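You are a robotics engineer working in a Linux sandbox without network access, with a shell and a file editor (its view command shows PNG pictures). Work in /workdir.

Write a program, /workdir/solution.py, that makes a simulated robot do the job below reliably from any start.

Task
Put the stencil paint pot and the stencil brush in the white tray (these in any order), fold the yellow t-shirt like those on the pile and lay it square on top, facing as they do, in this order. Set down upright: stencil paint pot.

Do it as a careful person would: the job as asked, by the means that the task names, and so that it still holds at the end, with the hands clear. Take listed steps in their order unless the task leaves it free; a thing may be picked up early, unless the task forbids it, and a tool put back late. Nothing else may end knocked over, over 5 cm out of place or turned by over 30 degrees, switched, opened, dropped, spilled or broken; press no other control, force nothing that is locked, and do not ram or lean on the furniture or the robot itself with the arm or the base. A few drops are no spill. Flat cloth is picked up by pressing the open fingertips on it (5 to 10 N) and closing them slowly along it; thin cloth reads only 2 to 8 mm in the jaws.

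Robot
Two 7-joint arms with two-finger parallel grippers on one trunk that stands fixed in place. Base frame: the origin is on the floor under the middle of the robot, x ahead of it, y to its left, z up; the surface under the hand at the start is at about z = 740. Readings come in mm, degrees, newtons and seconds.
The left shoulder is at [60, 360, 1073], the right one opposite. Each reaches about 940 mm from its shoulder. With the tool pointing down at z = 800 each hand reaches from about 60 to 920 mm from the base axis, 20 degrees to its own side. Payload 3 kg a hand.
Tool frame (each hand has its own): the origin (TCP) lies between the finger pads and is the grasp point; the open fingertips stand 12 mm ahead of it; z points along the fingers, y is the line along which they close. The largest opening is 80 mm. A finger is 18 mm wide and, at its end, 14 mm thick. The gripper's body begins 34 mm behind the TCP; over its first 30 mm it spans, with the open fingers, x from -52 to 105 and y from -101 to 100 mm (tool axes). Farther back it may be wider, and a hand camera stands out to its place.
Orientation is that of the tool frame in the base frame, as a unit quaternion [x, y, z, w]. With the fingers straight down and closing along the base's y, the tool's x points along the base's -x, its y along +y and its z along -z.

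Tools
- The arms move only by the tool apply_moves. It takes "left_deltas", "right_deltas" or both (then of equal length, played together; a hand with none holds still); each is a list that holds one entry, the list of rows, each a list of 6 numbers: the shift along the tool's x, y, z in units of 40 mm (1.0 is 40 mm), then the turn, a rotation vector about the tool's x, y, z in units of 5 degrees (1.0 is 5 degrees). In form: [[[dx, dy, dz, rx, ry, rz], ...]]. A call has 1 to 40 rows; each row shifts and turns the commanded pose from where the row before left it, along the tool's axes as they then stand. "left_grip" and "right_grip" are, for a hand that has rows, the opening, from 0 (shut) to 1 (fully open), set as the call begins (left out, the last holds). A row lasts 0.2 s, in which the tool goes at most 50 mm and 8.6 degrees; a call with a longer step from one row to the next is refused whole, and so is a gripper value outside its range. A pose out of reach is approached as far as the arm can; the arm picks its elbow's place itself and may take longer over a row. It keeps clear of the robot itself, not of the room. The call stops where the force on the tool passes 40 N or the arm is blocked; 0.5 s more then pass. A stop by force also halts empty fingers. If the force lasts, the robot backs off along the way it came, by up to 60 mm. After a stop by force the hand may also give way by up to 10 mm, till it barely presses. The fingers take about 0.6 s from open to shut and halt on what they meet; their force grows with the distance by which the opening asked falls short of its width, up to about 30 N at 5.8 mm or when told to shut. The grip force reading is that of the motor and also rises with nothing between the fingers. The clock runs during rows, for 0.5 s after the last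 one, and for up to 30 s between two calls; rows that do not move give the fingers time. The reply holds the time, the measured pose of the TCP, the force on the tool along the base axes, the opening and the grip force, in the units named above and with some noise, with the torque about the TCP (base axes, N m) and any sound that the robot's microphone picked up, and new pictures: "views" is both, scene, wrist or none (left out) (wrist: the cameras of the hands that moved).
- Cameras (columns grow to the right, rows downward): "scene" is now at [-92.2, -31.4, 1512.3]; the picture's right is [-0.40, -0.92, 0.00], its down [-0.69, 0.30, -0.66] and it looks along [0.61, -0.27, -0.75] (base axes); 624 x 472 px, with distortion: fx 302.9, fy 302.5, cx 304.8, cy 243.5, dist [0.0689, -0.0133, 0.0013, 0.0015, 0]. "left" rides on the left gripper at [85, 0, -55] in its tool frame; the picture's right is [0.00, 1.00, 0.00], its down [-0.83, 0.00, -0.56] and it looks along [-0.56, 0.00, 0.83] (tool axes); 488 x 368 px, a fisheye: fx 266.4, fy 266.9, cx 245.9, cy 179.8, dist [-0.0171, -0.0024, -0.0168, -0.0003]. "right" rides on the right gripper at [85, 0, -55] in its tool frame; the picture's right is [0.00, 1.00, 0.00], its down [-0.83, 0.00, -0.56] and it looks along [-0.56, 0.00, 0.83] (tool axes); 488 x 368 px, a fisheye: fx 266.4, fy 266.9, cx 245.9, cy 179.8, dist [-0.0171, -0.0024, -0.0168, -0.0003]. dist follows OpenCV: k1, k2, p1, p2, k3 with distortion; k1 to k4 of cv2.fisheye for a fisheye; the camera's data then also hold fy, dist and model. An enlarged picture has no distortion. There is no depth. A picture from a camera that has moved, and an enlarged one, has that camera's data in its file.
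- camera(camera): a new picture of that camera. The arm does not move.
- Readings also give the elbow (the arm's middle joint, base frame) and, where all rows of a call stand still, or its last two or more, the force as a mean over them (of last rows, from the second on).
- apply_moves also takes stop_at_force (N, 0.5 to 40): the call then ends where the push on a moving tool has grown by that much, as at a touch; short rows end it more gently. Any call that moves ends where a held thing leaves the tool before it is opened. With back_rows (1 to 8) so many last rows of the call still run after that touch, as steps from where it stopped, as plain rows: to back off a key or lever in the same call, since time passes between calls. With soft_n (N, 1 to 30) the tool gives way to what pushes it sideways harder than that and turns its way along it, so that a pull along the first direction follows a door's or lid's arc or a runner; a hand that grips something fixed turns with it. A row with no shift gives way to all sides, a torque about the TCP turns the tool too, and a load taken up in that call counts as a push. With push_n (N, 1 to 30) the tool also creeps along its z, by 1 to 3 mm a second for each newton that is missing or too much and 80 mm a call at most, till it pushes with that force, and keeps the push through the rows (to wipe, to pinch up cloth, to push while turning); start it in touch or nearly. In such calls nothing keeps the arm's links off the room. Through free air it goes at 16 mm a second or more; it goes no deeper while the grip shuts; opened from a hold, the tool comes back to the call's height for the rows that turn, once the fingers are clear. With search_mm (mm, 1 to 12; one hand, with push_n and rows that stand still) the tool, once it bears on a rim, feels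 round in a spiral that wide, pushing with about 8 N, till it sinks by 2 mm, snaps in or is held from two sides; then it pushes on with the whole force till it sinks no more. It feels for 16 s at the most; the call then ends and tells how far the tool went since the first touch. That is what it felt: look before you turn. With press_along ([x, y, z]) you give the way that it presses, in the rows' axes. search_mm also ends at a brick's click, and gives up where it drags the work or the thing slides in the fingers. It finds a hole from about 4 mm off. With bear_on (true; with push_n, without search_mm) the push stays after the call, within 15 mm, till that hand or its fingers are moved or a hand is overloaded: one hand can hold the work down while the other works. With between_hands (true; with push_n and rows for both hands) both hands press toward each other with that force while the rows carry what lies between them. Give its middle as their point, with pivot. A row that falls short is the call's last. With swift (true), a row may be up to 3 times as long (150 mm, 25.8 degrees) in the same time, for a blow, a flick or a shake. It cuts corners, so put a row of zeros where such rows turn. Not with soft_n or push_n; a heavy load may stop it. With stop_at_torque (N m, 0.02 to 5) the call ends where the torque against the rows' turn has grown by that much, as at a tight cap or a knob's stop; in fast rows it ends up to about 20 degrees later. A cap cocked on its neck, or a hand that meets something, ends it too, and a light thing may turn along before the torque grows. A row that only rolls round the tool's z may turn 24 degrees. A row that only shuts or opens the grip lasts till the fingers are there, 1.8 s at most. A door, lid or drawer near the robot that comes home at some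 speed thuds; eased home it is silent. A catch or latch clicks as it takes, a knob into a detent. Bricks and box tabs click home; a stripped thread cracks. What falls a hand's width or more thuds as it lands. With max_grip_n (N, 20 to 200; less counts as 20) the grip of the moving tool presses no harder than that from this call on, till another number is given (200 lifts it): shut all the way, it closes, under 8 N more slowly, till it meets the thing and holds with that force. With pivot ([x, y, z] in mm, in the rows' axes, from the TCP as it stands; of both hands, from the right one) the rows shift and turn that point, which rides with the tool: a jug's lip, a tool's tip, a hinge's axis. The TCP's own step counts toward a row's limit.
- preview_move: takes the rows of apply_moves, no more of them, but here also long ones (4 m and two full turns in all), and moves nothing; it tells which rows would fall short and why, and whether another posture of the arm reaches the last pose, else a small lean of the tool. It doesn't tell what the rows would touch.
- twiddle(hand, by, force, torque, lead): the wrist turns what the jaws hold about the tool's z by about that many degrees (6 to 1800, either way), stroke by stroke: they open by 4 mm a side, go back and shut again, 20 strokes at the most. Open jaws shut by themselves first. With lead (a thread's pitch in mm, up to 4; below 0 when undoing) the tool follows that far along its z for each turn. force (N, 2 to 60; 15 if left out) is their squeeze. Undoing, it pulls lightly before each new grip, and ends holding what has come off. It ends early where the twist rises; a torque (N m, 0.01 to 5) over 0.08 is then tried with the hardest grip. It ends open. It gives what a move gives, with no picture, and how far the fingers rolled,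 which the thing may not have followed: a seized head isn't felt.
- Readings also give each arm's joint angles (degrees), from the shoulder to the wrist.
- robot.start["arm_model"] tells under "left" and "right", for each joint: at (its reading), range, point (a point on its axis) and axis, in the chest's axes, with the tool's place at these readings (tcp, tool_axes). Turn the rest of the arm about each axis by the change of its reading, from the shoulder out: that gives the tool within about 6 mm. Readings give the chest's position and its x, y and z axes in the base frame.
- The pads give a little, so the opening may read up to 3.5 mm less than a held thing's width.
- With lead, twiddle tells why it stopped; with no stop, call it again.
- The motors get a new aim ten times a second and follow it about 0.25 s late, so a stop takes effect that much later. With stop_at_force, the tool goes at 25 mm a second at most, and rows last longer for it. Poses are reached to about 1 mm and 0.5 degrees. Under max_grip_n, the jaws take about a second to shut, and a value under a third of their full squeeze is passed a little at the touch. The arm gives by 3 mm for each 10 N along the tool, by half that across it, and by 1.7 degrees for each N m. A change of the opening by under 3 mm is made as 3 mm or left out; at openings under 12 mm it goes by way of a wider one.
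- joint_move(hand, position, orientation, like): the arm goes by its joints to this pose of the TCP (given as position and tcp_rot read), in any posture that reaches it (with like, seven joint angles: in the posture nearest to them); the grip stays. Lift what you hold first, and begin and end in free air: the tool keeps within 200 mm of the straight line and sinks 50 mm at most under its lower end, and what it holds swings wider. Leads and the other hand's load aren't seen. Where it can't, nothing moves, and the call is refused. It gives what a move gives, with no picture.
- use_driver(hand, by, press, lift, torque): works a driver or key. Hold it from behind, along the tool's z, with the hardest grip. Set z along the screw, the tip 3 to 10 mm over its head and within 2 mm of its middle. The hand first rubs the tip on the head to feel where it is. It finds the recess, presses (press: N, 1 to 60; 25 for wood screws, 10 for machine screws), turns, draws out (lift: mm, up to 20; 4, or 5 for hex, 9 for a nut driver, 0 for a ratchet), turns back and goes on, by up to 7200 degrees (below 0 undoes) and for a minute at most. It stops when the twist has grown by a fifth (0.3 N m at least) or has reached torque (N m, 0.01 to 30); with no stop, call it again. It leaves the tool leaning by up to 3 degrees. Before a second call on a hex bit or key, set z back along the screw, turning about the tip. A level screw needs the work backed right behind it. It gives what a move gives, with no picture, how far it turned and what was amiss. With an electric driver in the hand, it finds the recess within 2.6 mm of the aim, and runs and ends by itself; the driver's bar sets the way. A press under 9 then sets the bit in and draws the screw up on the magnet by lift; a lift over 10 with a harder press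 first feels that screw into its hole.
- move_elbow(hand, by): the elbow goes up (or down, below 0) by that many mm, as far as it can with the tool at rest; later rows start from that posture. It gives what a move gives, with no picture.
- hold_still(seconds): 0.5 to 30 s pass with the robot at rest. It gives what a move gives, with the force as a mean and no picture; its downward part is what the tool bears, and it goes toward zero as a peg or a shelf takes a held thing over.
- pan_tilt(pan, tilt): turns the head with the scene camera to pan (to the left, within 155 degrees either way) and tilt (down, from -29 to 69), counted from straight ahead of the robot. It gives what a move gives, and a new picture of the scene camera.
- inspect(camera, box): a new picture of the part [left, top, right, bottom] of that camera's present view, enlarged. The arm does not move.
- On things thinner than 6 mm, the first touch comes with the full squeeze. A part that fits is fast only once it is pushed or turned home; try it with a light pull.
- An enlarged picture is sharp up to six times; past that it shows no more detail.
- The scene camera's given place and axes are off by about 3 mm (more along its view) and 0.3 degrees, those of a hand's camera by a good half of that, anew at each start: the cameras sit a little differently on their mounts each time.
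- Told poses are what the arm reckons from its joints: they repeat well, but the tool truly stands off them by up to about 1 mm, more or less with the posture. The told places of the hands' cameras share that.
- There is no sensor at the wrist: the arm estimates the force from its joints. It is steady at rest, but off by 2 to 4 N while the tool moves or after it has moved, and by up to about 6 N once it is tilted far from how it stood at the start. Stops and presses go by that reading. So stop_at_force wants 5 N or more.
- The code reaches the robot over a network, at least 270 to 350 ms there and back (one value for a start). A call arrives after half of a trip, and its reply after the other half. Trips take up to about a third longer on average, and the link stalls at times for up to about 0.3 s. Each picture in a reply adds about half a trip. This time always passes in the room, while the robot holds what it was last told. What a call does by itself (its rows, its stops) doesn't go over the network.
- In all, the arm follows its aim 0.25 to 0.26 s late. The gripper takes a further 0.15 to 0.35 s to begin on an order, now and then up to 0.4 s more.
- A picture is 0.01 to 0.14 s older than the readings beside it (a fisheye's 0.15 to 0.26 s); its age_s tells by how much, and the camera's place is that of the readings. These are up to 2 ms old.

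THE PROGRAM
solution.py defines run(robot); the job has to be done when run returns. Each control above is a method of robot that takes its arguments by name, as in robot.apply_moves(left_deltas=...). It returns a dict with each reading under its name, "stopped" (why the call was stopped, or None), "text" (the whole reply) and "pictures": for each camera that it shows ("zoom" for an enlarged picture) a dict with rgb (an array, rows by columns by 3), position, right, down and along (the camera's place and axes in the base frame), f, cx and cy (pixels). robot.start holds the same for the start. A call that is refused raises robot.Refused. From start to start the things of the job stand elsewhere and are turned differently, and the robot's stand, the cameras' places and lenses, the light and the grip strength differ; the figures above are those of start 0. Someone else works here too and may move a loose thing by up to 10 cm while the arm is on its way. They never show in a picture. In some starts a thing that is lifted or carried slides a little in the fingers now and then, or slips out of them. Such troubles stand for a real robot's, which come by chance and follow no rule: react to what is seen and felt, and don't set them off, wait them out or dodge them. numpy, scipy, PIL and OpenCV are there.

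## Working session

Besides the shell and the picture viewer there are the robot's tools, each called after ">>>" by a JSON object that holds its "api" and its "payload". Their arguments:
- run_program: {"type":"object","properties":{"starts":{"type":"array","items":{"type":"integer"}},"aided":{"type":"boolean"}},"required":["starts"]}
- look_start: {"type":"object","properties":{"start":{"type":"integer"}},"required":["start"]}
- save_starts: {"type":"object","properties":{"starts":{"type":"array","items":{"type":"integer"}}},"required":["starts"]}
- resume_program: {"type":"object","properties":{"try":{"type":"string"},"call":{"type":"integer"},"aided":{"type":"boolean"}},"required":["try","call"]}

Start 0 reads:
t: 0.0
left_position: [668.5, 123.7, 999.7]
left_tcp_rot: [0.0, 1.0, 0.0, 0.0]
left_contact_force: [0.0, 0.0, 0.0]
left_ft_torque: [0.0, 0.0, 0.0]
left_finger_gap: 79.9
left_gripper_force: 0.1
left_joint angles: [16.8, 21.8, 5.1, 99.6, -2.2, 58.7, 22.6]
left_elbow: [243.0, 296.9, 1336.1]
right_position: [520.0, -409.2, 1063.4]
right_tcp_rot: [-0.001, 1.0, 0.0, 0.0]
right_contact_force: [0.0, 0.0, 0.0]
right_ft_torque: [0.0, 0.0, 0.0]
right_finger_gap: 79.9
right_gripper_force: 0.0
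right_joint angles: [-5.8, -14.0, -0.2, 135.3, -0.1, 58.7, -6.1]
right_elbow: [63.8, -361.1, 1399.9]
chest position: [-0.1, 0.0, 1073.0]
chest axes: [[1.0, 0.0, 0.0], [0.0, 1.0, 0.0], [0.0, 0.0, 1.0]]
head pan, tilt: [-23.6, 48.4]
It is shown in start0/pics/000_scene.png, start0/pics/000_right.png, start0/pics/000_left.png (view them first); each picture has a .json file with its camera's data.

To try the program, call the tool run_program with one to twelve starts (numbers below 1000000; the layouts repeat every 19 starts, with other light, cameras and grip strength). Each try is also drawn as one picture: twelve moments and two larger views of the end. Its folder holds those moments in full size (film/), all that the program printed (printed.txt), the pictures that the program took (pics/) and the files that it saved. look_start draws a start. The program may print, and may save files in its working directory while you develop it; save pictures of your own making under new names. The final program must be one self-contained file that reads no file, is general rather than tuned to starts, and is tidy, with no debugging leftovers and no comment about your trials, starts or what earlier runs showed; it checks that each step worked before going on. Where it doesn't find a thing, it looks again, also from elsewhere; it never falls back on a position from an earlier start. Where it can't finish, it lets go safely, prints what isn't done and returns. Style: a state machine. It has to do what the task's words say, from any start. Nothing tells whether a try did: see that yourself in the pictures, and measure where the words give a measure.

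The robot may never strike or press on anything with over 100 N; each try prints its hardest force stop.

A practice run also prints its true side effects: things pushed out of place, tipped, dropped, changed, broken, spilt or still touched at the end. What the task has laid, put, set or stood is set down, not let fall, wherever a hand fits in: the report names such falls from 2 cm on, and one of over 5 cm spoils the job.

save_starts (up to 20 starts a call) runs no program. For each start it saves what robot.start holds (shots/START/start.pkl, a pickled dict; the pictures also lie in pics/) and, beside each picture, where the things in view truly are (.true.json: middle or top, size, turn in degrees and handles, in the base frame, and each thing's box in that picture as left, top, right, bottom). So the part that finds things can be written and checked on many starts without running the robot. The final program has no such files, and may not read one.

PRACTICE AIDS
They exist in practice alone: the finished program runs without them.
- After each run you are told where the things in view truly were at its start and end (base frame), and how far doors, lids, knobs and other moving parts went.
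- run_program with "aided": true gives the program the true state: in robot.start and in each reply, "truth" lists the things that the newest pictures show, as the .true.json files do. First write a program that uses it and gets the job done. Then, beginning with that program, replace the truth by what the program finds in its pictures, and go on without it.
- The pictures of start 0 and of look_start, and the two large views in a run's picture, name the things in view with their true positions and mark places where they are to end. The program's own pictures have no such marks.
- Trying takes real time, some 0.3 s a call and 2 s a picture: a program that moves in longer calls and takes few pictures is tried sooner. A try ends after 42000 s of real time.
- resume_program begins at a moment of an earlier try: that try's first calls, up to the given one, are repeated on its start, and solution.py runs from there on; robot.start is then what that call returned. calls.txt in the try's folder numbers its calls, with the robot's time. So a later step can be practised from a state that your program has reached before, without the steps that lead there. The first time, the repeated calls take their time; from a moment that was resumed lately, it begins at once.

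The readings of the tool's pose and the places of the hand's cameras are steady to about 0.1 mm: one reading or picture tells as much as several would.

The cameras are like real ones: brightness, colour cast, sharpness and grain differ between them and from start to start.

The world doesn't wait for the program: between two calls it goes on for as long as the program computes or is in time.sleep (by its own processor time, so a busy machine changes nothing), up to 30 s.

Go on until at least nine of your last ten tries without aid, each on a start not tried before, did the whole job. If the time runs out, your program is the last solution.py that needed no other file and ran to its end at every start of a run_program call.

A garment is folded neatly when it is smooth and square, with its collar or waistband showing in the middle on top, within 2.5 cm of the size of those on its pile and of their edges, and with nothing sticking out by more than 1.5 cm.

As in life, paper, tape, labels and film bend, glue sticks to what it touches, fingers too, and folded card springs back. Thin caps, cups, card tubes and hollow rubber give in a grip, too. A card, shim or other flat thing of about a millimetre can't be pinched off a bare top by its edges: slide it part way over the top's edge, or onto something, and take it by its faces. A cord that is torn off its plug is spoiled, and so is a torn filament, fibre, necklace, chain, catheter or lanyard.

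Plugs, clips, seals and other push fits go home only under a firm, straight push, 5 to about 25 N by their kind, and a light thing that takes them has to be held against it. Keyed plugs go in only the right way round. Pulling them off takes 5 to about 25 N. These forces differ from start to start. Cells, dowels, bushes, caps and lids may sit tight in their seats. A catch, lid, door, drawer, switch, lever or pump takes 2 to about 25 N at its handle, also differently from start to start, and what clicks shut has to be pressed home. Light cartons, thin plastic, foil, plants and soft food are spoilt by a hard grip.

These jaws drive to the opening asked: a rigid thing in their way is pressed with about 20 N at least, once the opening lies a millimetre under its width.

```bash
cd /workdir; ls -laR . | head -50; cat start0/pics/*.json; nproc; free -g; python3 -c "import cv2, scipy, numpy, sys; print(cv2.__version__, scipy.__version__, numpy.__version__, sys.version)"
```

```text
.:
total 16
drwxr-xr-x  4 agent agent 4096 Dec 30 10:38 .
drwxr-xr-x 22 root  root  4096 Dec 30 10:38 ..
drwxr-xr-x  2 agent agent 4096 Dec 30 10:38 pics
drwxr-xr-x  3 agent agent 4096 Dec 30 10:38 start0

./pics:
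total 8
drwxr-xr-x 2 agent agent 4096 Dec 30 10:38 .
drwxr-xr-x 4 agent agent 4096 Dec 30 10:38 ..

./start0:
total 12
drwxr-xr-x 3 agent agent 4096 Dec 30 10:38 .
drwxr-xr-x 4 agent agent 4096 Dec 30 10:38 ..
drwxr-xr-x 2 agent agent 4096 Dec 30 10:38 pics

./start0/pics:
total 920
drwxr-xr-x 2 agent agent   4096 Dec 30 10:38 .
drwxr-xr-x 3 agent agent   4096 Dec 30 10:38 ..
-rw-r--r-- 1 agent agent    270 Jan  1  1970 000_left.json
-rw-r--r-- 1 agent agent 245685 Jan  1  1970 000_left.png
-rw-r--r-- 1 agent agent    274 Jan  1  1970 000_right.json
-rw-r--r-- 1 agent agent 226063 Jan  1  1970 000_right.png
-rw-r--r-- 1 agent agent    275 Jan  1  1970 000_scene.json
-rw-r--r-- 1 agent agent 443230 Jan  1  1970 000_scene.png
{"position": [582.1, 123.3, 1055.5], "right": [-0.0007, 1.0, 0.0006], "down": [0.827, 0.0003, 0.5623], "along": [0.5623, 0.0008, -0.827], "f": 266.4, "cx": 245.9, "cy": 179.8, "fy": 266.9, "dist": [-0.0171, -0.0024, -0.0168, -0.0003], "model": "fisheye", "age_s": 0.174}{"position": [435.4, -408.9, 1118.7], "right": [-0.0011, 1.0, -0.0004], "down": [0.8273, 0.0012, 0.5618], "along": [0.5618, 0.0003, -0.8273], "f": 266.4, "cx": 245.9, "cy": 179.8, "fy": 266.9, "dist": [-0.0171, -0.0024, -0.0168, -0.0003], "model": "fisheye", "age_s": 0.243}{"position": [-92.2, -31.4, 1512.3], "right": [-0.4008, -0.9161, 0.0], "down": [-0.6851, 0.2998, -0.6639], "along": [0.6082, -0.2661, -0.7479], "f": 302.9, "cx": 304.8, "cy": 243.5, "fy": 302.5, "dist": [0.0689, -0.0133, 0.0013, 0.0015, 0], "model": "radial", "age_s": 0.022}2
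               total        used        free      shared  buff/cache   available
Mem:               3           0           3           0           0           3
Swap:              0           0           0
4.12.0 1.16.1 2.3.5 3.13.15 (main, Aug  5 2026, 12:25:43) [GCC 15.3.0]
```

View /workdir/start0/pics/000_scene.png

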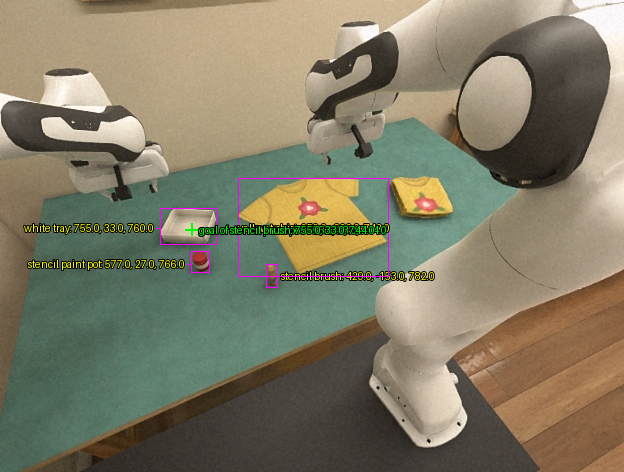

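View /workdir/start0/pics/000_right.png

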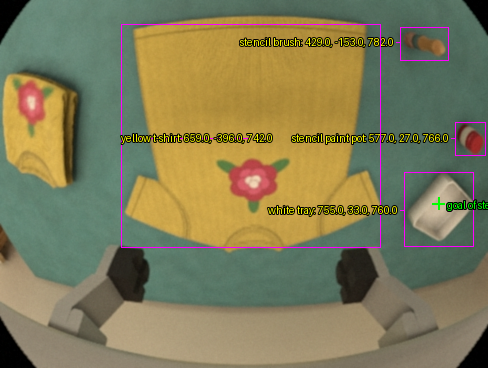

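View /workdir/start0/pics/000_left.png

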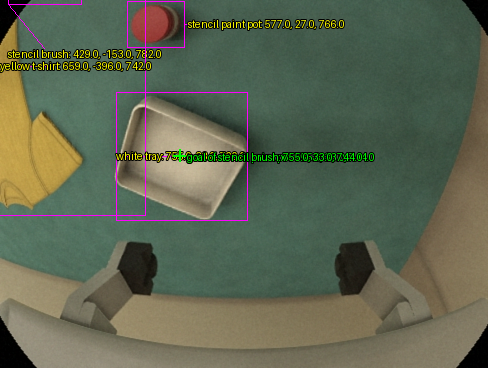

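>>> {"api": "save_starts", "payload": {"starts": [0,1,2,3,4,5,6,7,8,9,10,11,12,13,14,15,16,17,18]}}

```text
shots/0: start.pkl, pics/000_scene.true.json, pics/000_right.true.json, pics/000_left.true.json
shots/1: start.pkl, pics/000_scene.true.json, pics/000_right.true.json, pics/000_left.true.json
shots/2: start.pkl, pics/000_scene.true.json, pics/000_right.true.json, pics/000_left.true.json
shots/3: start.pkl, pics/000_scene.true.json, pics/000_right.true.json, pics/000_left.true.json
shots/4: start.pkl, pics/000_scene.true.json, pics/000_right.true.json, pics/000_left.true.json
shots/5: start.pkl, pics/000_scene.true.json, pics/000_right.true.json, pics/000_left.true.json
shots/6: start.pkl, pics/000_scene.true.json, pics/000_right.true.json, pics/000_left.true.json
shots/7: start.pkl, pics/000_scene.true.json, pics/000_right.true.json, pics/000_left.true.json
shots/8: start.pkl, pics/000_scene.true.json, pics/000_right.true.json, pics/000_left.true.json
shots/9: start.pkl, pics/000_scene.true.json, pics/000_right.true.json, pics/000_left.true.json
shots/10: start.pkl, pics/000_scene.true.json, pics/000_right.true.json, pics/000_left.true.json
shots/11: start.pkl, pics/000_scene.true.json, pics/000_right.true.json, pics/000_left.true.json
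shots/12: start.pkl, pics/000_scene.true.json, pics/000_right.true.json, pics/000_left.true.json
shots/13: start.pkl, pics/000_scene.true.json, pics/000_right.true.json, pics/000_left.true.json
shots/14: start.pkl, pics/000_scene.true.json, pics/000_right.true.json, pics/000_left.true.json
shots/15: start.pkl, pics/000_scene.true.json, pics/000_right.true.json, pics/000_left.true.json
shots/16: start.pkl, pics/000_scene.true.json, pics/000_right.true.json, pics/000_left.true.json
shots/17: start.pkl, pics/000_scene.true.json, pics/000_right.true.json, pics/000_left.true.json
shots/18: start.pkl, pics/000_scene.true.json, pics/000_right.true.json, pics/000_left.true.json
```

>>> {"api": "look_start", "payload": {"start": 1}}

```text
t: 0.0
left_position: [619.9, 291.7, 1074.0]
left_tcp_rot: [0.0, 1.0, 0.0, 0.0]
left_contact_force: [0.0, 0.0, 0.0]
left_ft_torque: [0.0, 0.0, 0.0]
left_finger_gap: 80.0
left_gripper_force: 0.0
left_joint angles: [3.5, 2.7, 3.5, 114.7, -0.2, 62.6, 7.1]
left_elbow: [157.0, 348.8, 1384.8]
right_position: [581.4, -233.0, 1025.9]
right_tcp_rot: [0.001, 1.0, 0.0, 0.0]
right_contact_force: [0.0, 0.0, 0.0]
right_ft_torque: [0.0, 0.0, 0.0]
right_finger_gap: 80.0
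right_gripper_force: 0.2
right_joint angles: [9.1, 0.9, 4.6, 124.5, 0.0, 54.6, 13.8]
right_elbow: [144.9, -340.1, 1388.0]
chest position: [0.0, 0.0, 1073.1]
chest axes: [[1.0, 0.0004, 0.0], [-0.0004, 1.0, 0.0], [0.0, 0.0, 1.0]]
head pan, tilt: [-8.4, 48.5]
pictures: runs/002_start1/pics/000_scene.png, runs/002_start1/pics/000_right.png, runs/002_start1/pics/000_left.png
```

```bash
cd /workdir; cat shots/0/pics/000_scene.true.json; echo; cat shots/1/pics/000_scene.true.json; echo; python3 -c "
import pickle
d=pickle.load(open('shots/0/start.pkl','rb'))
for k,v in d.items():
    if k=='pictures':
        for c,p in v.items(): print(c,{a:(b if a!='rgb' else b.shape) for a,b in p.items()})
    else: print(k,':',v)
"
python3 -c "
from PIL import Image
import numpy as np
for j,rng in enumerate([range(0,6),range(6,12),range(12,19)]):
    ims=[Image.open(f'/workdir/shots/{i}/pics/000_scene.png') for i in rng]
    W=Image.new('RGB',(624*3,472*((len(ims)+2)//3)))
    for k,im in enumerate(ims): W.paste(im,((k%3)*624,(k//3)*472))
    W.save(f'/workdir/pics/scenes{j}.png')
"
```

```text
{"time_s": 0.0, "things": [{"name": "stencil paint pot", "centre": [577.0, 27.0, 766.0], "size": [42.0, 42.0, 52.0], "yaw": 112.0, "tilt": 0, "foot_top_z": [740.0, 792.0], "box": [191, 251, 209, 272]}, {"name": "white tray inside", "top": [755.0, 33.0, 744.0], "size": [136.0, 116.0], "yaw": -117.0}, {"name": "stencil brush", "centre": [429.0, -153.0, 782.0], "size": [27.0, 27.0, 84.0], "yaw": -145.0, "tilt": 0, "foot_top_z": [740.0, 824.0], "box": [266, 264, 277, 287]}, {"name": "yellow t-shirt", "centre": [659.0, -396.0, 742.0], "corners": [[423.0, -236.0, 742.0], [432.0, -569.0, 742.0], [781.0, -645.0, 743.0], [767.0, -140.0, 743.0]], "top_z": 748.0, "own_corners": [[423.0, -236.0, 742.0], [432.0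, -569.0, 742.0], [781.0, -645.0, 743.0], [767.0, -140.0, 743.0]], "lies_open": 1.0, "neck": [862.0, -390.0, 742.0], "box": [238, 178, 388, 276]}, {"name": "white tray", "centre": [755.0, 33.0, 760.0], "size": [150.0, 130.0, 40.0], "yaw": -117.0, "tilt": 0, "foot_top_z": [740.0, 780.0], "box": [160, 208, 216, 244]}]}
{"time_s": 0.0, "things": [{"name": "stencil paint pot", "centre": [467.0, 76.0, 766.0], "size": [42.0, 42.0, 52.0], "yaw": 13.0, "tilt": 0, "foot_top_z": [740.0, 792.0], "box": [253, 261, 266, 278]}, {"name": "white tray inside", "top": [764.0, 139.0, 744.0], "size": [136.0, 116.0], "yaw": -107.0}, {"name": "stencil brush", "centre": [599.0, 117.0, 782.0], "size": [27.0, 27.0, 84.0], "yaw": 178.0, "tilt": 0, "foot_top_z": [740.0, 824.0], "box": [244, 233, 253, 251]}, {"name": "yellow t-shirt", "centre": [671.0, -240.0, 742.0], "corners": [[408.0, -131.0, 742.0], [484.0, -455.0, 742.0], [840.0, -460.0, 743.0], [725.0, 32.0, 743.0]], "top_z": 749.0, "own_corners": [[408.0, -131.0, 742.0], [484.0, -455.0, 742.0], [840.0, -460.0, 743.0], [725.0, 32.0, 743.0]], "lies_open": 1.0, "neck": [869.0, -194.0, 742.0], "box": [268, 196, 393, 279]}, {"name": "white tray", "centre": [764.0, 139.0, 760.0], "size": [150.0, 130.0, 40.0], "yaw": -107.0, "tilt": 0, "foot_top_z": [740.0, 780.0], "box": [222, 205, 264, 232]}, {"name": "folded yellow t-shirt", "centre": [541.0, -590.0, 771.0], "size": [189.0, 229.0, 21.0], "yaw": -115.0, "tilt": 0, "foot_top_z": [761.0, 782.0], "box": [399, 215, 447, 259]}, {"name": "folded yellow t-shirt", "centre": [550.0, -585.0, 750.0], "size": [189.0, 229.0, 21.0], "yaw": -118.0, "tilt": 0, "foot_top_z": [738.0, 762.0], "box": [395, 218, 441, 261]}]}
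stopped : None
text : t: 0.0
left_position: [668.5, 123.7, 999.7]
left_tcp_rot: [0.0, 1.0, 0.0, 0.0]
left_contact_force: [0.0, 0.0, 0.0]
left_ft_torque: [0.0, 0.0, 0.0]
left_finger_gap: 79.9
left_gripper_force: 0.1
left_joint angles: [16.8, 21.8, 5.1, 99.6, -2.2, 58.7, 22.6]
left_elbow: [243.0, 296.9, 1336.1]
right_position: [520.0, -409.2, 1063.4]
right_tcp_rot: [-0.001, 1.0, 0.0, 0.0]
right_contact_force: [0.0, 0.0, 0.0]
right_ft_torque: [0.0, 0.0, 0.0]
right_finger_gap: 79.9
right_gripper_force: 0.0
right_joint angles: [-5.8, -14.0, -0.2, 135.3, -0.1, 58.7, -6.1]
right_elbow: [63.8, -361.1, 1399.9]
chest position: [-0.1, 0.0, 1073.0]
chest axes: [[1.0, 0.0, 0.0], [0.0, 1.0, 0.0], [0.0, 0.0, 1.0]]
head pan, tilt: [-23.6, 48.4]
t : 0.0
left_position : [668.5, 123.7, 999.7]
left_tcp_rot : [0.0, 1.0, 0.0, 0.0]
left_contact_force : [0.0, 0.0, 0.0]
left_ft_torque : [0.0, 0.0, 0.0]
left_finger_gap : 79.9
left_gripper_force : 0.1
left_joint angles : [16.8, 21.8, 5.1, 99.6, -2.2, 58.7, 22.6]
left_elbow : [243.0, 296.9, 1336.1]
right_position : [520.0, -409.2, 1063.4]
right_tcp_rot : [-0.001, 1.0, 0.0, 0.0]
right_contact_force : [0.0, 0.0, 0.0]
right_ft_torque : [0.0, 0.0, 0.0]
right_finger_gap : 79.9
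right_gripper_force : 0.0
right_joint angles : [-5.8, -14.0, -0.2, 135.3, -0.1, 58.7, -6.1]
right_elbow : [63.8, -361.1, 1399.9]
chest position : [-0.1, 0.0, 1073.0]
chest axes : [[1.0, 0.0, 0.0], [0.0, 1.0, 0.0], [0.0, 0.0, 1.0]]
head pan, tilt : [-23.6, 48.4]
scene {'position': array([ -92.2,  -31.4, 1512.3]), 'right': array([-0.4008, -0.9161,  0.    ]), 'down': array([-0.6851,  0.2998, -0.6639]), 'along': array([ 0.6082, -0.2661, -0.7479]), 'f': 302.9, 'cx': 304.8, 'cy': 243.5, 'fy': 302.5, 'dist': array([ 0.0689, -0.0133,  0.0013,  0.0015,  0.    ]), 'model': 'radial', 'age_s': 0.022, 'rgb': (472, 624, 3)}
right {'position': array([ 435.4, -408.9, 1118.7]), 'right': array([-1.1e-03,  1.0e+00, -4.0e-04]), 'down': array([0.8273, 0.0012, 0.5618]), 'along': array([ 5.618e-01,  3.000e-04, -8.273e-01]), 'f': 266.4, 'cx': 245.9, 'cy': 179.8, 'fy': 266.9, 'dist': array([-0.0171, -0.0024, -0.0168, -0.0003]), 'model': 'fisheye', 'age_s': 0.243, 'rgb': (368, 488, 3)}
left {'position': array([ 582.1,  123.3, 1055.5]), 'right': array([-7.e-04,  1.e+00,  6.e-04]), 'down': array([8.270e-01, 3.000e-04, 5.623e-01]), 'along': array([ 5.623e-01,  8.000e-04, -8.270e-01]), 'f': 266.4, 'cx': 245.9, 'cy': 179.8, 'fy': 266.9, 'dist': array([-0.0171, -0.0024, -0.0168, -0.0003]), 'model': 'fisheye', 'age_s': 0.174, 'rgb': (368, 488, 3)}
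arm_model : {'left': {'at': [16.77, 21.81, 5.06, 99.59, -2.22, 58.68, 22.65], 'range': [[-164.0, 164.0], [-99.0, 99.0], [-164.0, 164.0], [6.0, 174.0], [-164.0, 164.0], [-33.0, 179.0], [-209.0, 119.0]], 'point': [[60.0, 360.0, 0.0], [60.0, 360.0, 0.0], [172.4, 326.1, 293.4], [243.4, 297.2, 262.9], [587.0, 157.5, 133.8], [587.0, 157.5, 133.8], [668.3, 123.7, 26.8]], 'axis': [[0.0, 0.0, -1.0], [0.2885, 0.9575, 0.0], [-0.3557, 0.1072, -0.9284], [0.3657, 0.9302, -0.0327], [-0.7888, 0.3284, 0.5195], [0.3846, 0.9231, 0.0004], [-0.0005, -0.0003, 1.0]], 'slides': [False, False, False, False, False, False, False], 'tcp': [668.4, 123.7, -73.2], 'tool_axes': [[-1.0, -0.0005, -0.0005], [-0.0005, 1.0, 0.0003], [0.0005, 0.0003, -1.0]]}, 'right': {'at': [-5.83, -13.99, -0.25, 135.32, -0.1, 58.68, -6.08], 'range': [[-164.0, 164.0], [-99.0, 99.0], [-164.0, 164.0], [6.0, 174.0], [-164.0, 164.0], [-33.0, 179.0], [-209.0, 119.0]], 'point': [[60.0, -360.0, 0.0], [60.0, -360.0, 0.0], [-16.0, -352.2, 306.6], [63.6, -360.7, 326.6], [432.4, -399.8, 197.4], [432.4, -399.8, 197.4], [519.9, -409.1, 90.4]], 'axis': [[0.0, 0.0, 1.0], [0.1015, 0.9948, 0.0], [-0.2406, 0.0245, 0.9703], [0.1057, 0.9944, 0.001], [0.8495, -0.0897, -0.5199], [0.1047, 0.9945, -0.0005], [-0.0002, -0.0005, -1.0]], 'slides': [False, False, False, False, False, False, False], 'tcp': [519.9, -409.1, -9.6], 'tool_axes': [[-1.0, -0.0011, 0.0002], [-0.0011, 1.0, -0.0005], [-0.0002, -0.0005, -1.0]]}}
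```

View /workdir/pics/scenes0.png

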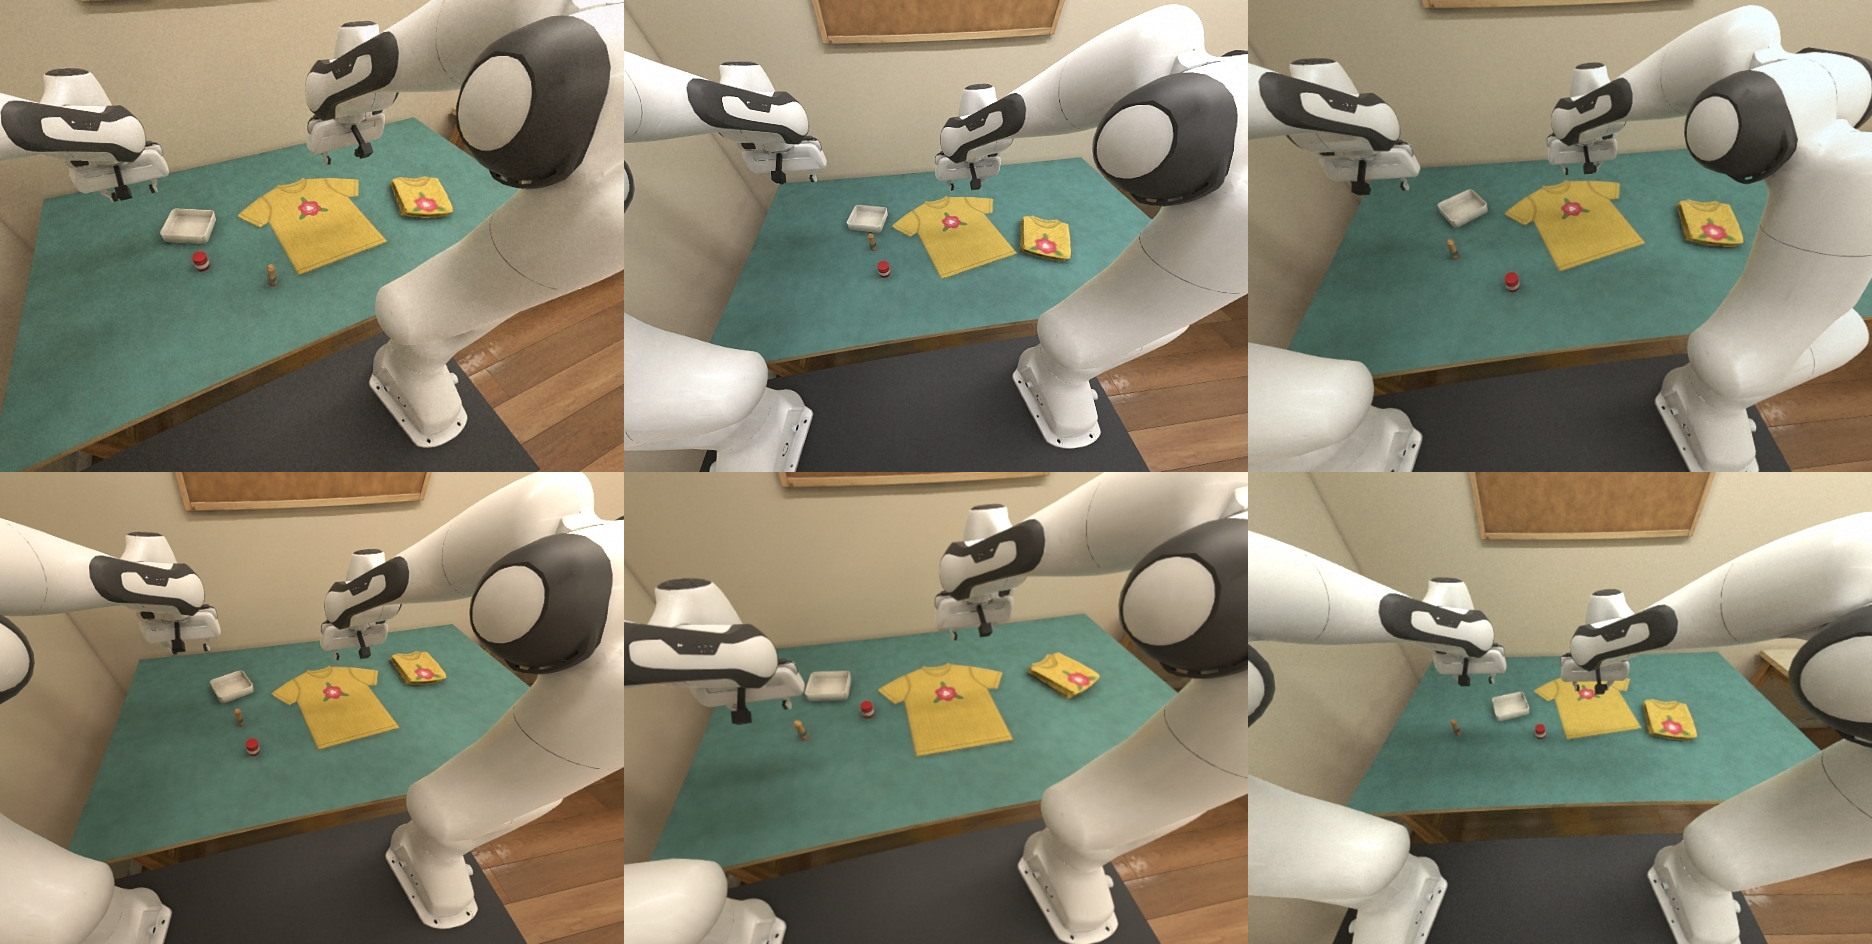

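View /workdir/pics/scenes1.png

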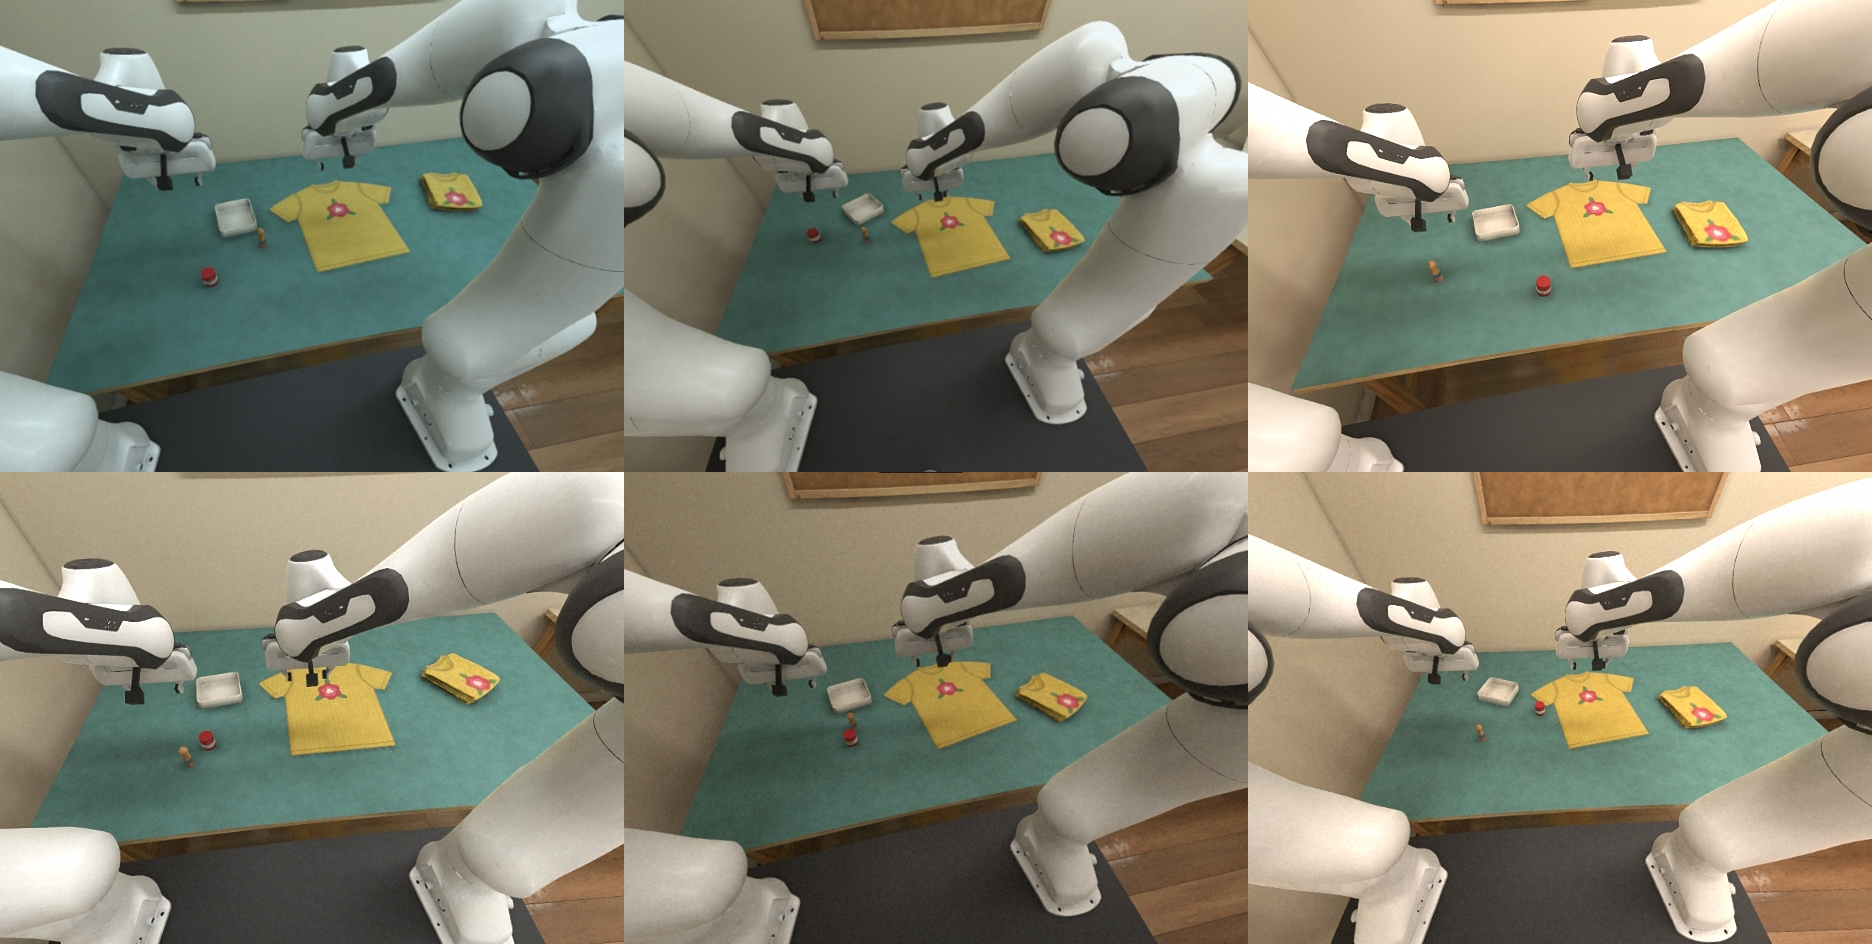

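View /workdir/pics/scenes2.png

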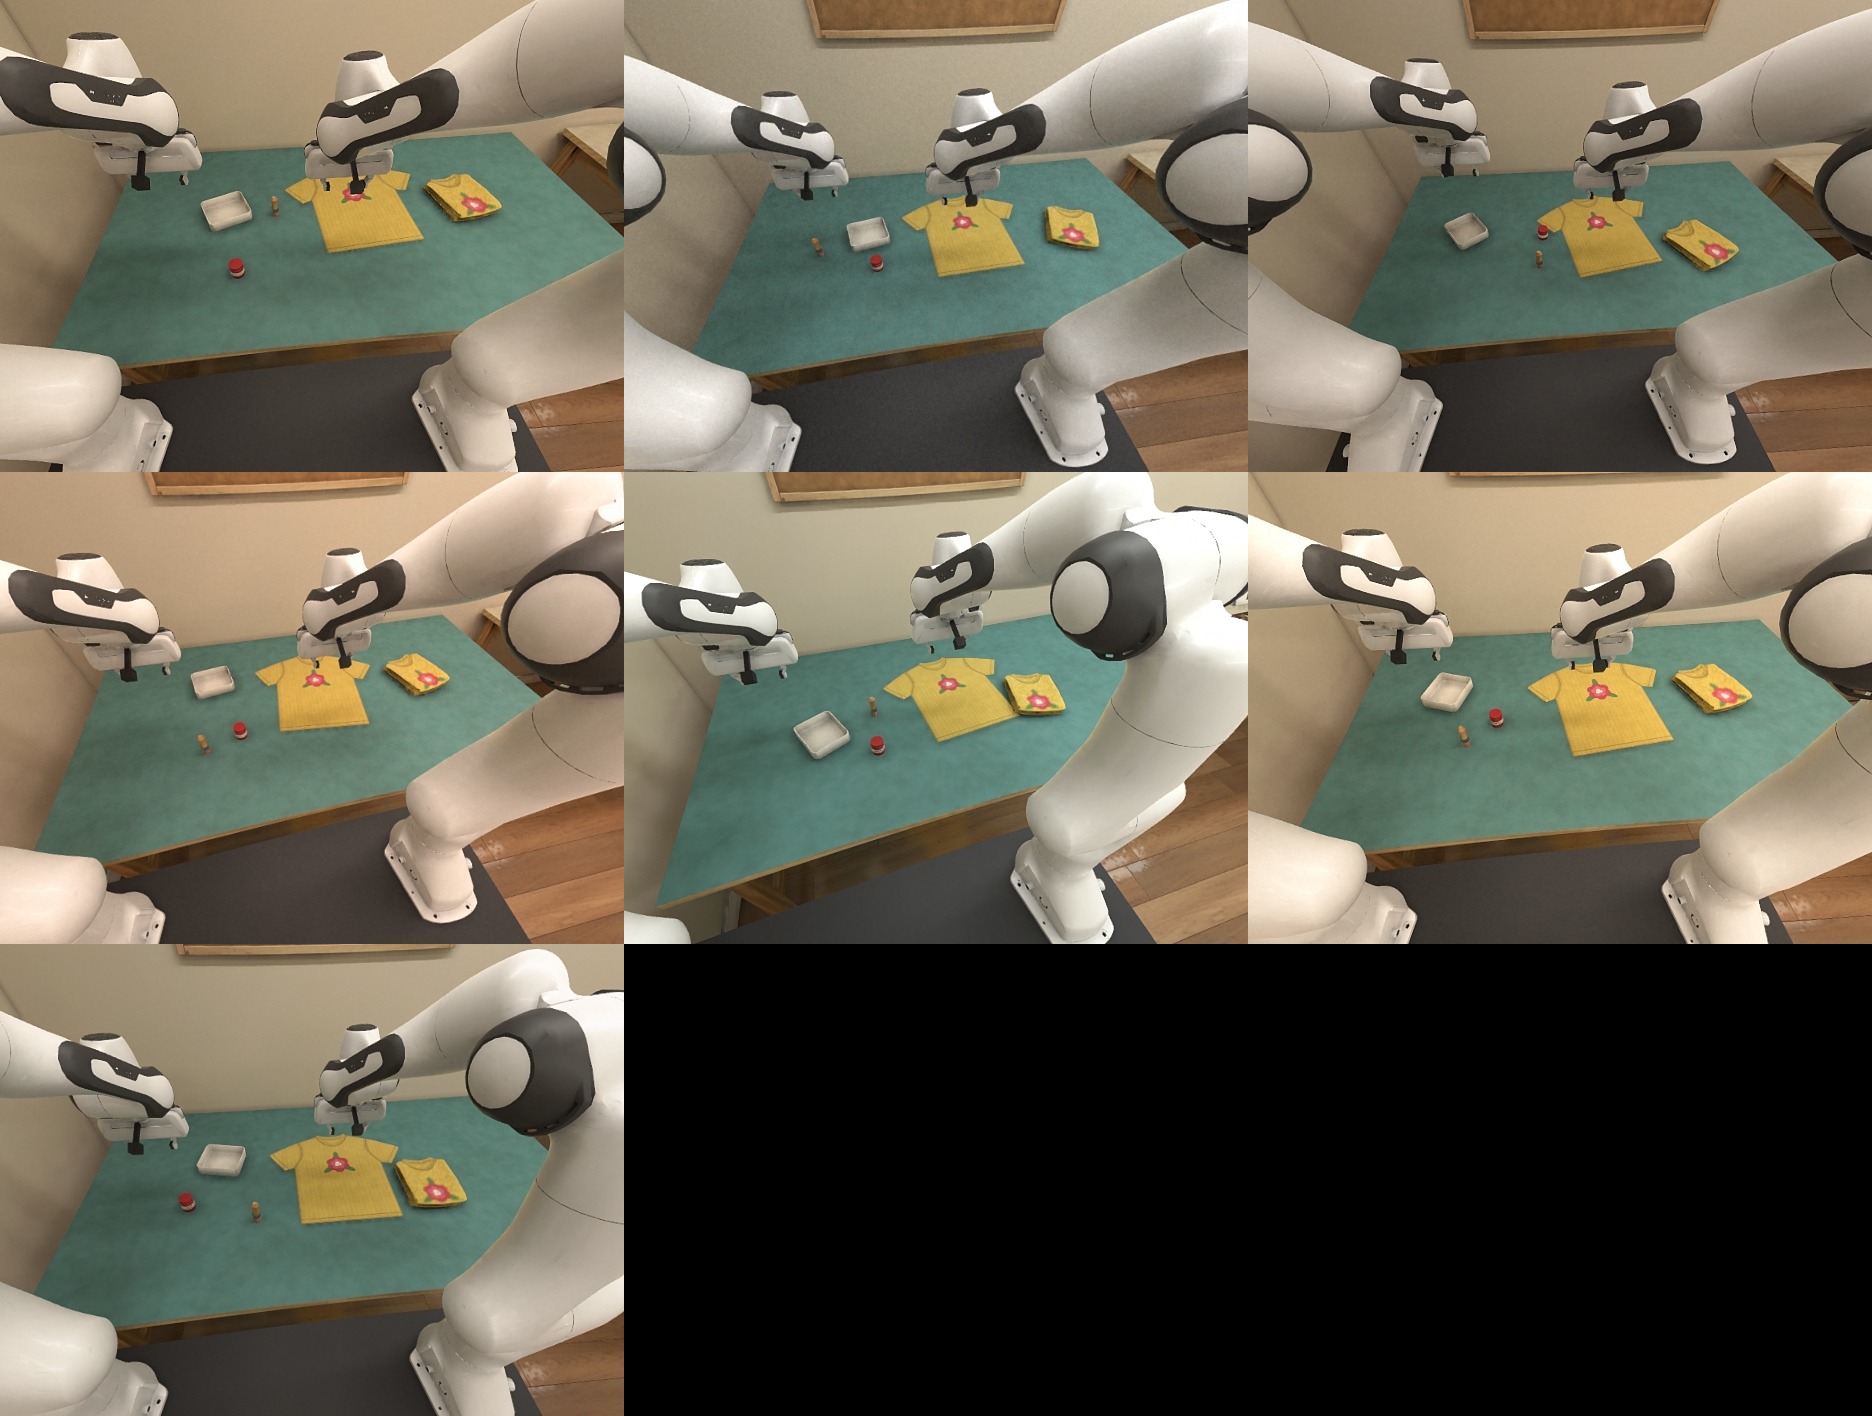

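```bash
cd /workdir; cat > tab.py <<'E'
import json,glob,numpy as np,pickle
for i in range(19):
    T={}
    for c in ['scene','right','left']:
        for t in json.load(open(f'shots/{i}/pics/000_{c}.true.json'))['things']:
            k=t['name']+(str(int(t['centre'][2]>760)) if 'folded' in t['name'] else '')
            T[k]=t
    s=T['yellow t-shirt']; c=np.array(s['corners'])[:,:2]; n=np.array(s['neck'][:2]); h=(c[0]+c[1])/2
    d=n-h
    print(i,'hem',h,'neck',n,'len %.0f ang %.0f'%(np.linalg.norm(d),np.degrees(np.arctan2(d[1],d[0]))),'w %.0f span %.0f'%(np.linalg.norm(c[0]-c[1]),np.linalg.norm(c[2]-c[3])))
    for k,t in T.items():
        if k!='yellow t-shirt' and 'inside' not in k: print('     ',k,t['centre'],t['size'],t['yaw'],t['tilt'],t['foot_top_z'])
E
python3 tab.py
```

```text
0 hem [ 427.5 -402.5] neck [ 862. -390.] len 435 ang 2 w 333 span 505
      stencil paint pot [577.0, 27.0, 766.0] [42.0, 42.0, 52.0] 112.0 0 [740.0, 792.0]
      stencil brush [429.0, -153.0, 782.0] [27.0, 27.0, 84.0] -145.0 0 [740.0, 824.0]
      white tray [755.0, 33.0, 760.0] [150.0, 130.0, 40.0] -117.0 0 [740.0, 780.0]
1 hem [ 446. -293.] neck [ 869. -194.] len 434 ang 13 w 333 span 505
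      stencil paint pot [467.0, 76.0, 766.0] [42.0, 42.0, 52.0] 13.0 0 [740.0, 792.0]
      stencil brush [599.0, 117.0, 782.0] [27.0, 27.0, 84.0] 178.0 0 [740.0, 824.0]
      white tray [764.0, 139.0, 760.0] [150.0, 130.0, 40.0] -107.0 0 [740.0, 780.0]
      folded yellow t-shirt1 [541.0, -590.0, 771.0] [189.0, 229.0, 21.0] -115.0 0 [761.0, 782.0]
      folded yellow t-shirt0 [550.0, -585.0, 750.0] [189.0, 229.0, 21.0] -118.0 0 [738.0, 762.0]
2 hem [ 507.5 -257. ] neck [ 927. -146.] len 434 ang 15 w 333 span 505
      stencil paint pot [426.0, 58.0, 766.0] [42.0, 42.0, 52.0] -70.0 0 [740.0, 792.0]
      stencil brush [573.0, 248.0, 782.0] [27.0, 27.0, 84.0] -64.0 0 [740.0, 824.0]
      white tray [802.0, 236.0, 760.0] [150.0, 130.0, 40.0] -57.0 0 [740.0, 780.0]
3 hem [ 448.  -341.5] neck [ 880. -294.] len 435 ang 6 w 333 span 504
      stencil paint pot [471.0, 50.0, 766.0] [42.0, 42.0, 52.0] -8.0 0 [740.0, 792.0]
      stencil brush [609.0, 90.0, 782.0] [27.0, 27.0, 84.0] -15.0 0 [740.0, 824.0]
      white tray [819.0, 114.0, 760.0] [150.0, 130.0, 40.0] -71.0 0 [740.0, 780.0]
4 hem [ 425.5 -246.5] neck [ 860. -245.] len 435 ang 0 w 333 span 505
      stencil paint pot [642.0, 60.0, 766.0] [42.0, 42.0, 52.0] -145.0 0 [740.0, 792.0]
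      stencil brush [578.0, 274.0, 782.0] [27.0, 27.0, 84.0] -46.0 0 [740.0, 824.0]
5 hem [ 559.5 -252.5] neck [ 989. -186.] len 435 ang 9 w 333 span 504
      stencil paint pot [559.0, 22.0, 766.0] [42.0, 42.0, 52.0] 111.0 0 [740.0, 792.0]
      stencil brush [583.0, 368.0, 782.0] [27.0, 27.0, 84.0] -22.0 0 [740.0, 824.0]
      white tray [725.0, 159.0, 760.0] [150.0, 130.0, 40.0] -73.0 0 [740.0, 780.0]
6 hem [ 456.5 -327. ] neck [ 890. -294.] len 435 ang 4 w 333 span 504
      stencil paint pot [473.0, 173.0, 766.0] [42.0, 42.0, 52.0] -66.0 0 [740.0, 792.0]
      stencil brush [592.0, 1.0, 782.0] [27.0, 27.0, 84.0] 94.0 0 [740.0, 824.0]
      white tray [731.0, 85.0, 760.0] [150.0, 130.0, 40.0] -172.0 0 [740.0, 780.0]
7 hem [ 396. -268.] neck [ 828. -223.] len 434 ang 6 w 334 span 505
      stencil paint pot [657.0, 348.0, 766.0] [42.0, 42.0, 52.0] 115.0 0 [740.0, 792.0]
      stencil brush [608.0, 134.0, 782.0] [27.0, 27.0, 84.0] 122.0 0 [740.0, 824.0]
      white tray [799.0, 147.0, 760.0] [150.0, 130.0, 40.0] 121.0 0 [740.0, 780.0]
8 hem [ 512.  -334.5] neck [ 946. -314.] len 434 ang 3 w 333 span 505
      stencil paint pot [432.0, -70.0, 766.0] [42.0, 42.0, 52.0] -68.0 0 [740.0, 792.0]
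      stencil brush [530.0, 245.0, 782.0] [27.0, 27.0, 84.0] 38.0 0 [740.0, 824.0]
      white tray [739.0, 60.0, 760.0] [150.0, 130.0, 40.0] -83.0 0 [740.0, 780.0]
9 hem [ 417.5 -185. ] neck [ 852. -179.] len 435 ang 1 w 332 span 504
      stencil paint pot [481.0, 235.0, 766.0] [42.0, 42.0, 52.0] -61.0 0 [740.0, 792.0]
      stencil brush [418.0, 282.0, 782.0] [27.0, 27.0, 84.0] -26.0 0 [740.0, 824.0]
      white tray [711.0, 219.0, 760.0] [150.0, 130.0, 40.0] -81.0 0 [740.0, 780.0]
10 hem [ 439.5 -313. ] neck [ 865. -226.] len 434 ang 12 w 333 span 505
      stencil paint pot [502.0, 141.0, 766.0] [42.0, 42.0, 52.0] -115.0 0 [740.0, 792.0]
      stencil brush [563.0, 131.0, 782.0] [27.0, 27.0, 84.0] 163.0 0 [740.0, 824.0]
      white tray [725.0, 143.0, 760.0] [150.0, 130.0, 40.0] -78.0 0 [740.0, 780.0]
11 hem [ 468. -261.] neck [ 896. -188.] len 434 ang 10 w 333 span 504
      stencil paint pot [639.0, 10.0, 766.0] [42.0, 42.0, 52.0] 168.0 0 [740.0, 792.0]
      stencil brush [508.0, 240.0, 782.0] [27.0, 27.0, 84.0] 101.0 0 [740.0, 824.0]
      white tray [767.0, 199.0, 760.0] [150.0, 130.0, 40.0] -112.0 0 [740.0, 780.0]
12 hem [ 517. -308.] neck [ 950. -272.] len 434 ang 5 w 333 span 505
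      stencil paint pot [455.0, 145.0, 766.0] [42.0, 42.0, 52.0] 61.0 0 [740.0, 792.0]
      stencil brush [702.0, 20.0, 782.0] [27.0, 27.0, 84.0] -135.0 0 [740.0, 824.0]
      white tray [719.0, 193.0, 760.0] [150.0, 130.0, 40.0] -69.0 0 [740.0, 780.0]
13 hem [ 449.5 -299.5] neck [ 884. -285.] len 435 ang 2 w 333 span 504
      stencil paint pot [520.0, 81.0, 766.0] [42.0, 42.0, 52.0] -129.0 0 [740.0, 792.0]
      stencil brush [620.0, 295.0, 782.0] [27.0, 27.0, 84.0] -145.0 0 [740.0, 824.0]
      white tray [683.0, 113.0, 760.0] [150.0, 130.0, 40.0] -79.0 0 [740.0, 780.0]
14 hem [ 443.5 -312. ] neck [ 872. -242.] len 434 ang 9 w 332 span 505
      stencil paint pot [637.0, -23.0, 766.0] [42.0, 42.0, 52.0] 65.0 0 [740.0, 792.0]
      stencil brush [486.0, -1.0, 782.0] [27.0, 27.0, 84.0] 99.0 0 [740.0, 824.0]
      white tray [681.0, 295.0, 760.0] [150.0, 130.0, 40.0] -145.0 0 [740.0, 780.0]
15 hem [ 645.5 -466. ] neck [ 930. -291.] len 334 ang 32 w 357 span 356
      stencil paint pot [534.0, 64.0, 766.0] [42.0, 42.0, 52.0] -176.0 0 [740.0, 792.0]
      stencil brush [494.0, 182.0, 782.0] [27.0, 27.0, 84.0] -126.0 0 [740.0, 824.0]
      white tray [826.0, 153.0, 760.0] [150.0, 130.0, 40.0] -79.0 0 [740.0, 780.0]
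16 hem [ 522.5 -403. ] neck [ 955. -365.] len 434 ang 5 w 329 span 504
      stencil paint pot [534.0, -41.0, 766.0] [42.0, 42.0, 52.0] -77.0 0 [740.0, 792.0]
      stencil brush [706.0, -57.0, 782.0] [27.0, 27.0, 84.0] -21.0 0 [740.0, 824.0]
      white tray [646.0, 127.0, 760.0] [150.0, 130.0, 40.0] -155.0 0 [740.0, 780.0]
17 hem [ 451.  -285.5] neck [ 883. -238.] len 435 ang 6 w 333 span 504
      stencil paint pot [592.0, 118.0, 766.0] [42.0, 42.0, 52.0] -104.0 0 [740.0, 792.0]
      stencil brush [514.0, 212.0, 782.0] [27.0, 27.0, 84.0] -119.0 0 [740.0, 824.0]
      white tray [744.0, 296.0, 760.0] [150.0, 130.0, 40.0] 160.0 0 [740.0, 780.0]
18 hem [ 458.  -227.5] neck [ 892. -232.] len 434 ang -1 w 333 span 504
      stencil paint pot [571.0, 301.0, 766.0] [42.0, 42.0, 52.0] -41.0 0 [740.0, 792.0]
      stencil brush [494.0, 78.0, 782.0] [27.0, 27.0, 84.0] 169.0 0 [740.0, 824.0]
      white tray [774.0, 205.0, 760.0] [150.0, 130.0, 40.0] -103.0 0 [740.0, 780.0]
      folded yellow t-shirt1 [583.0, -522.0, 771.0] [189.0, 229.0, 21.0] -91.0 0 [761.0, 782.0]
      folded yellow t-shirt0 [593.0, -520.0, 750.0] [189.0, 229.0, 21.0] -93.0 0 [738.0, 762.0]
```

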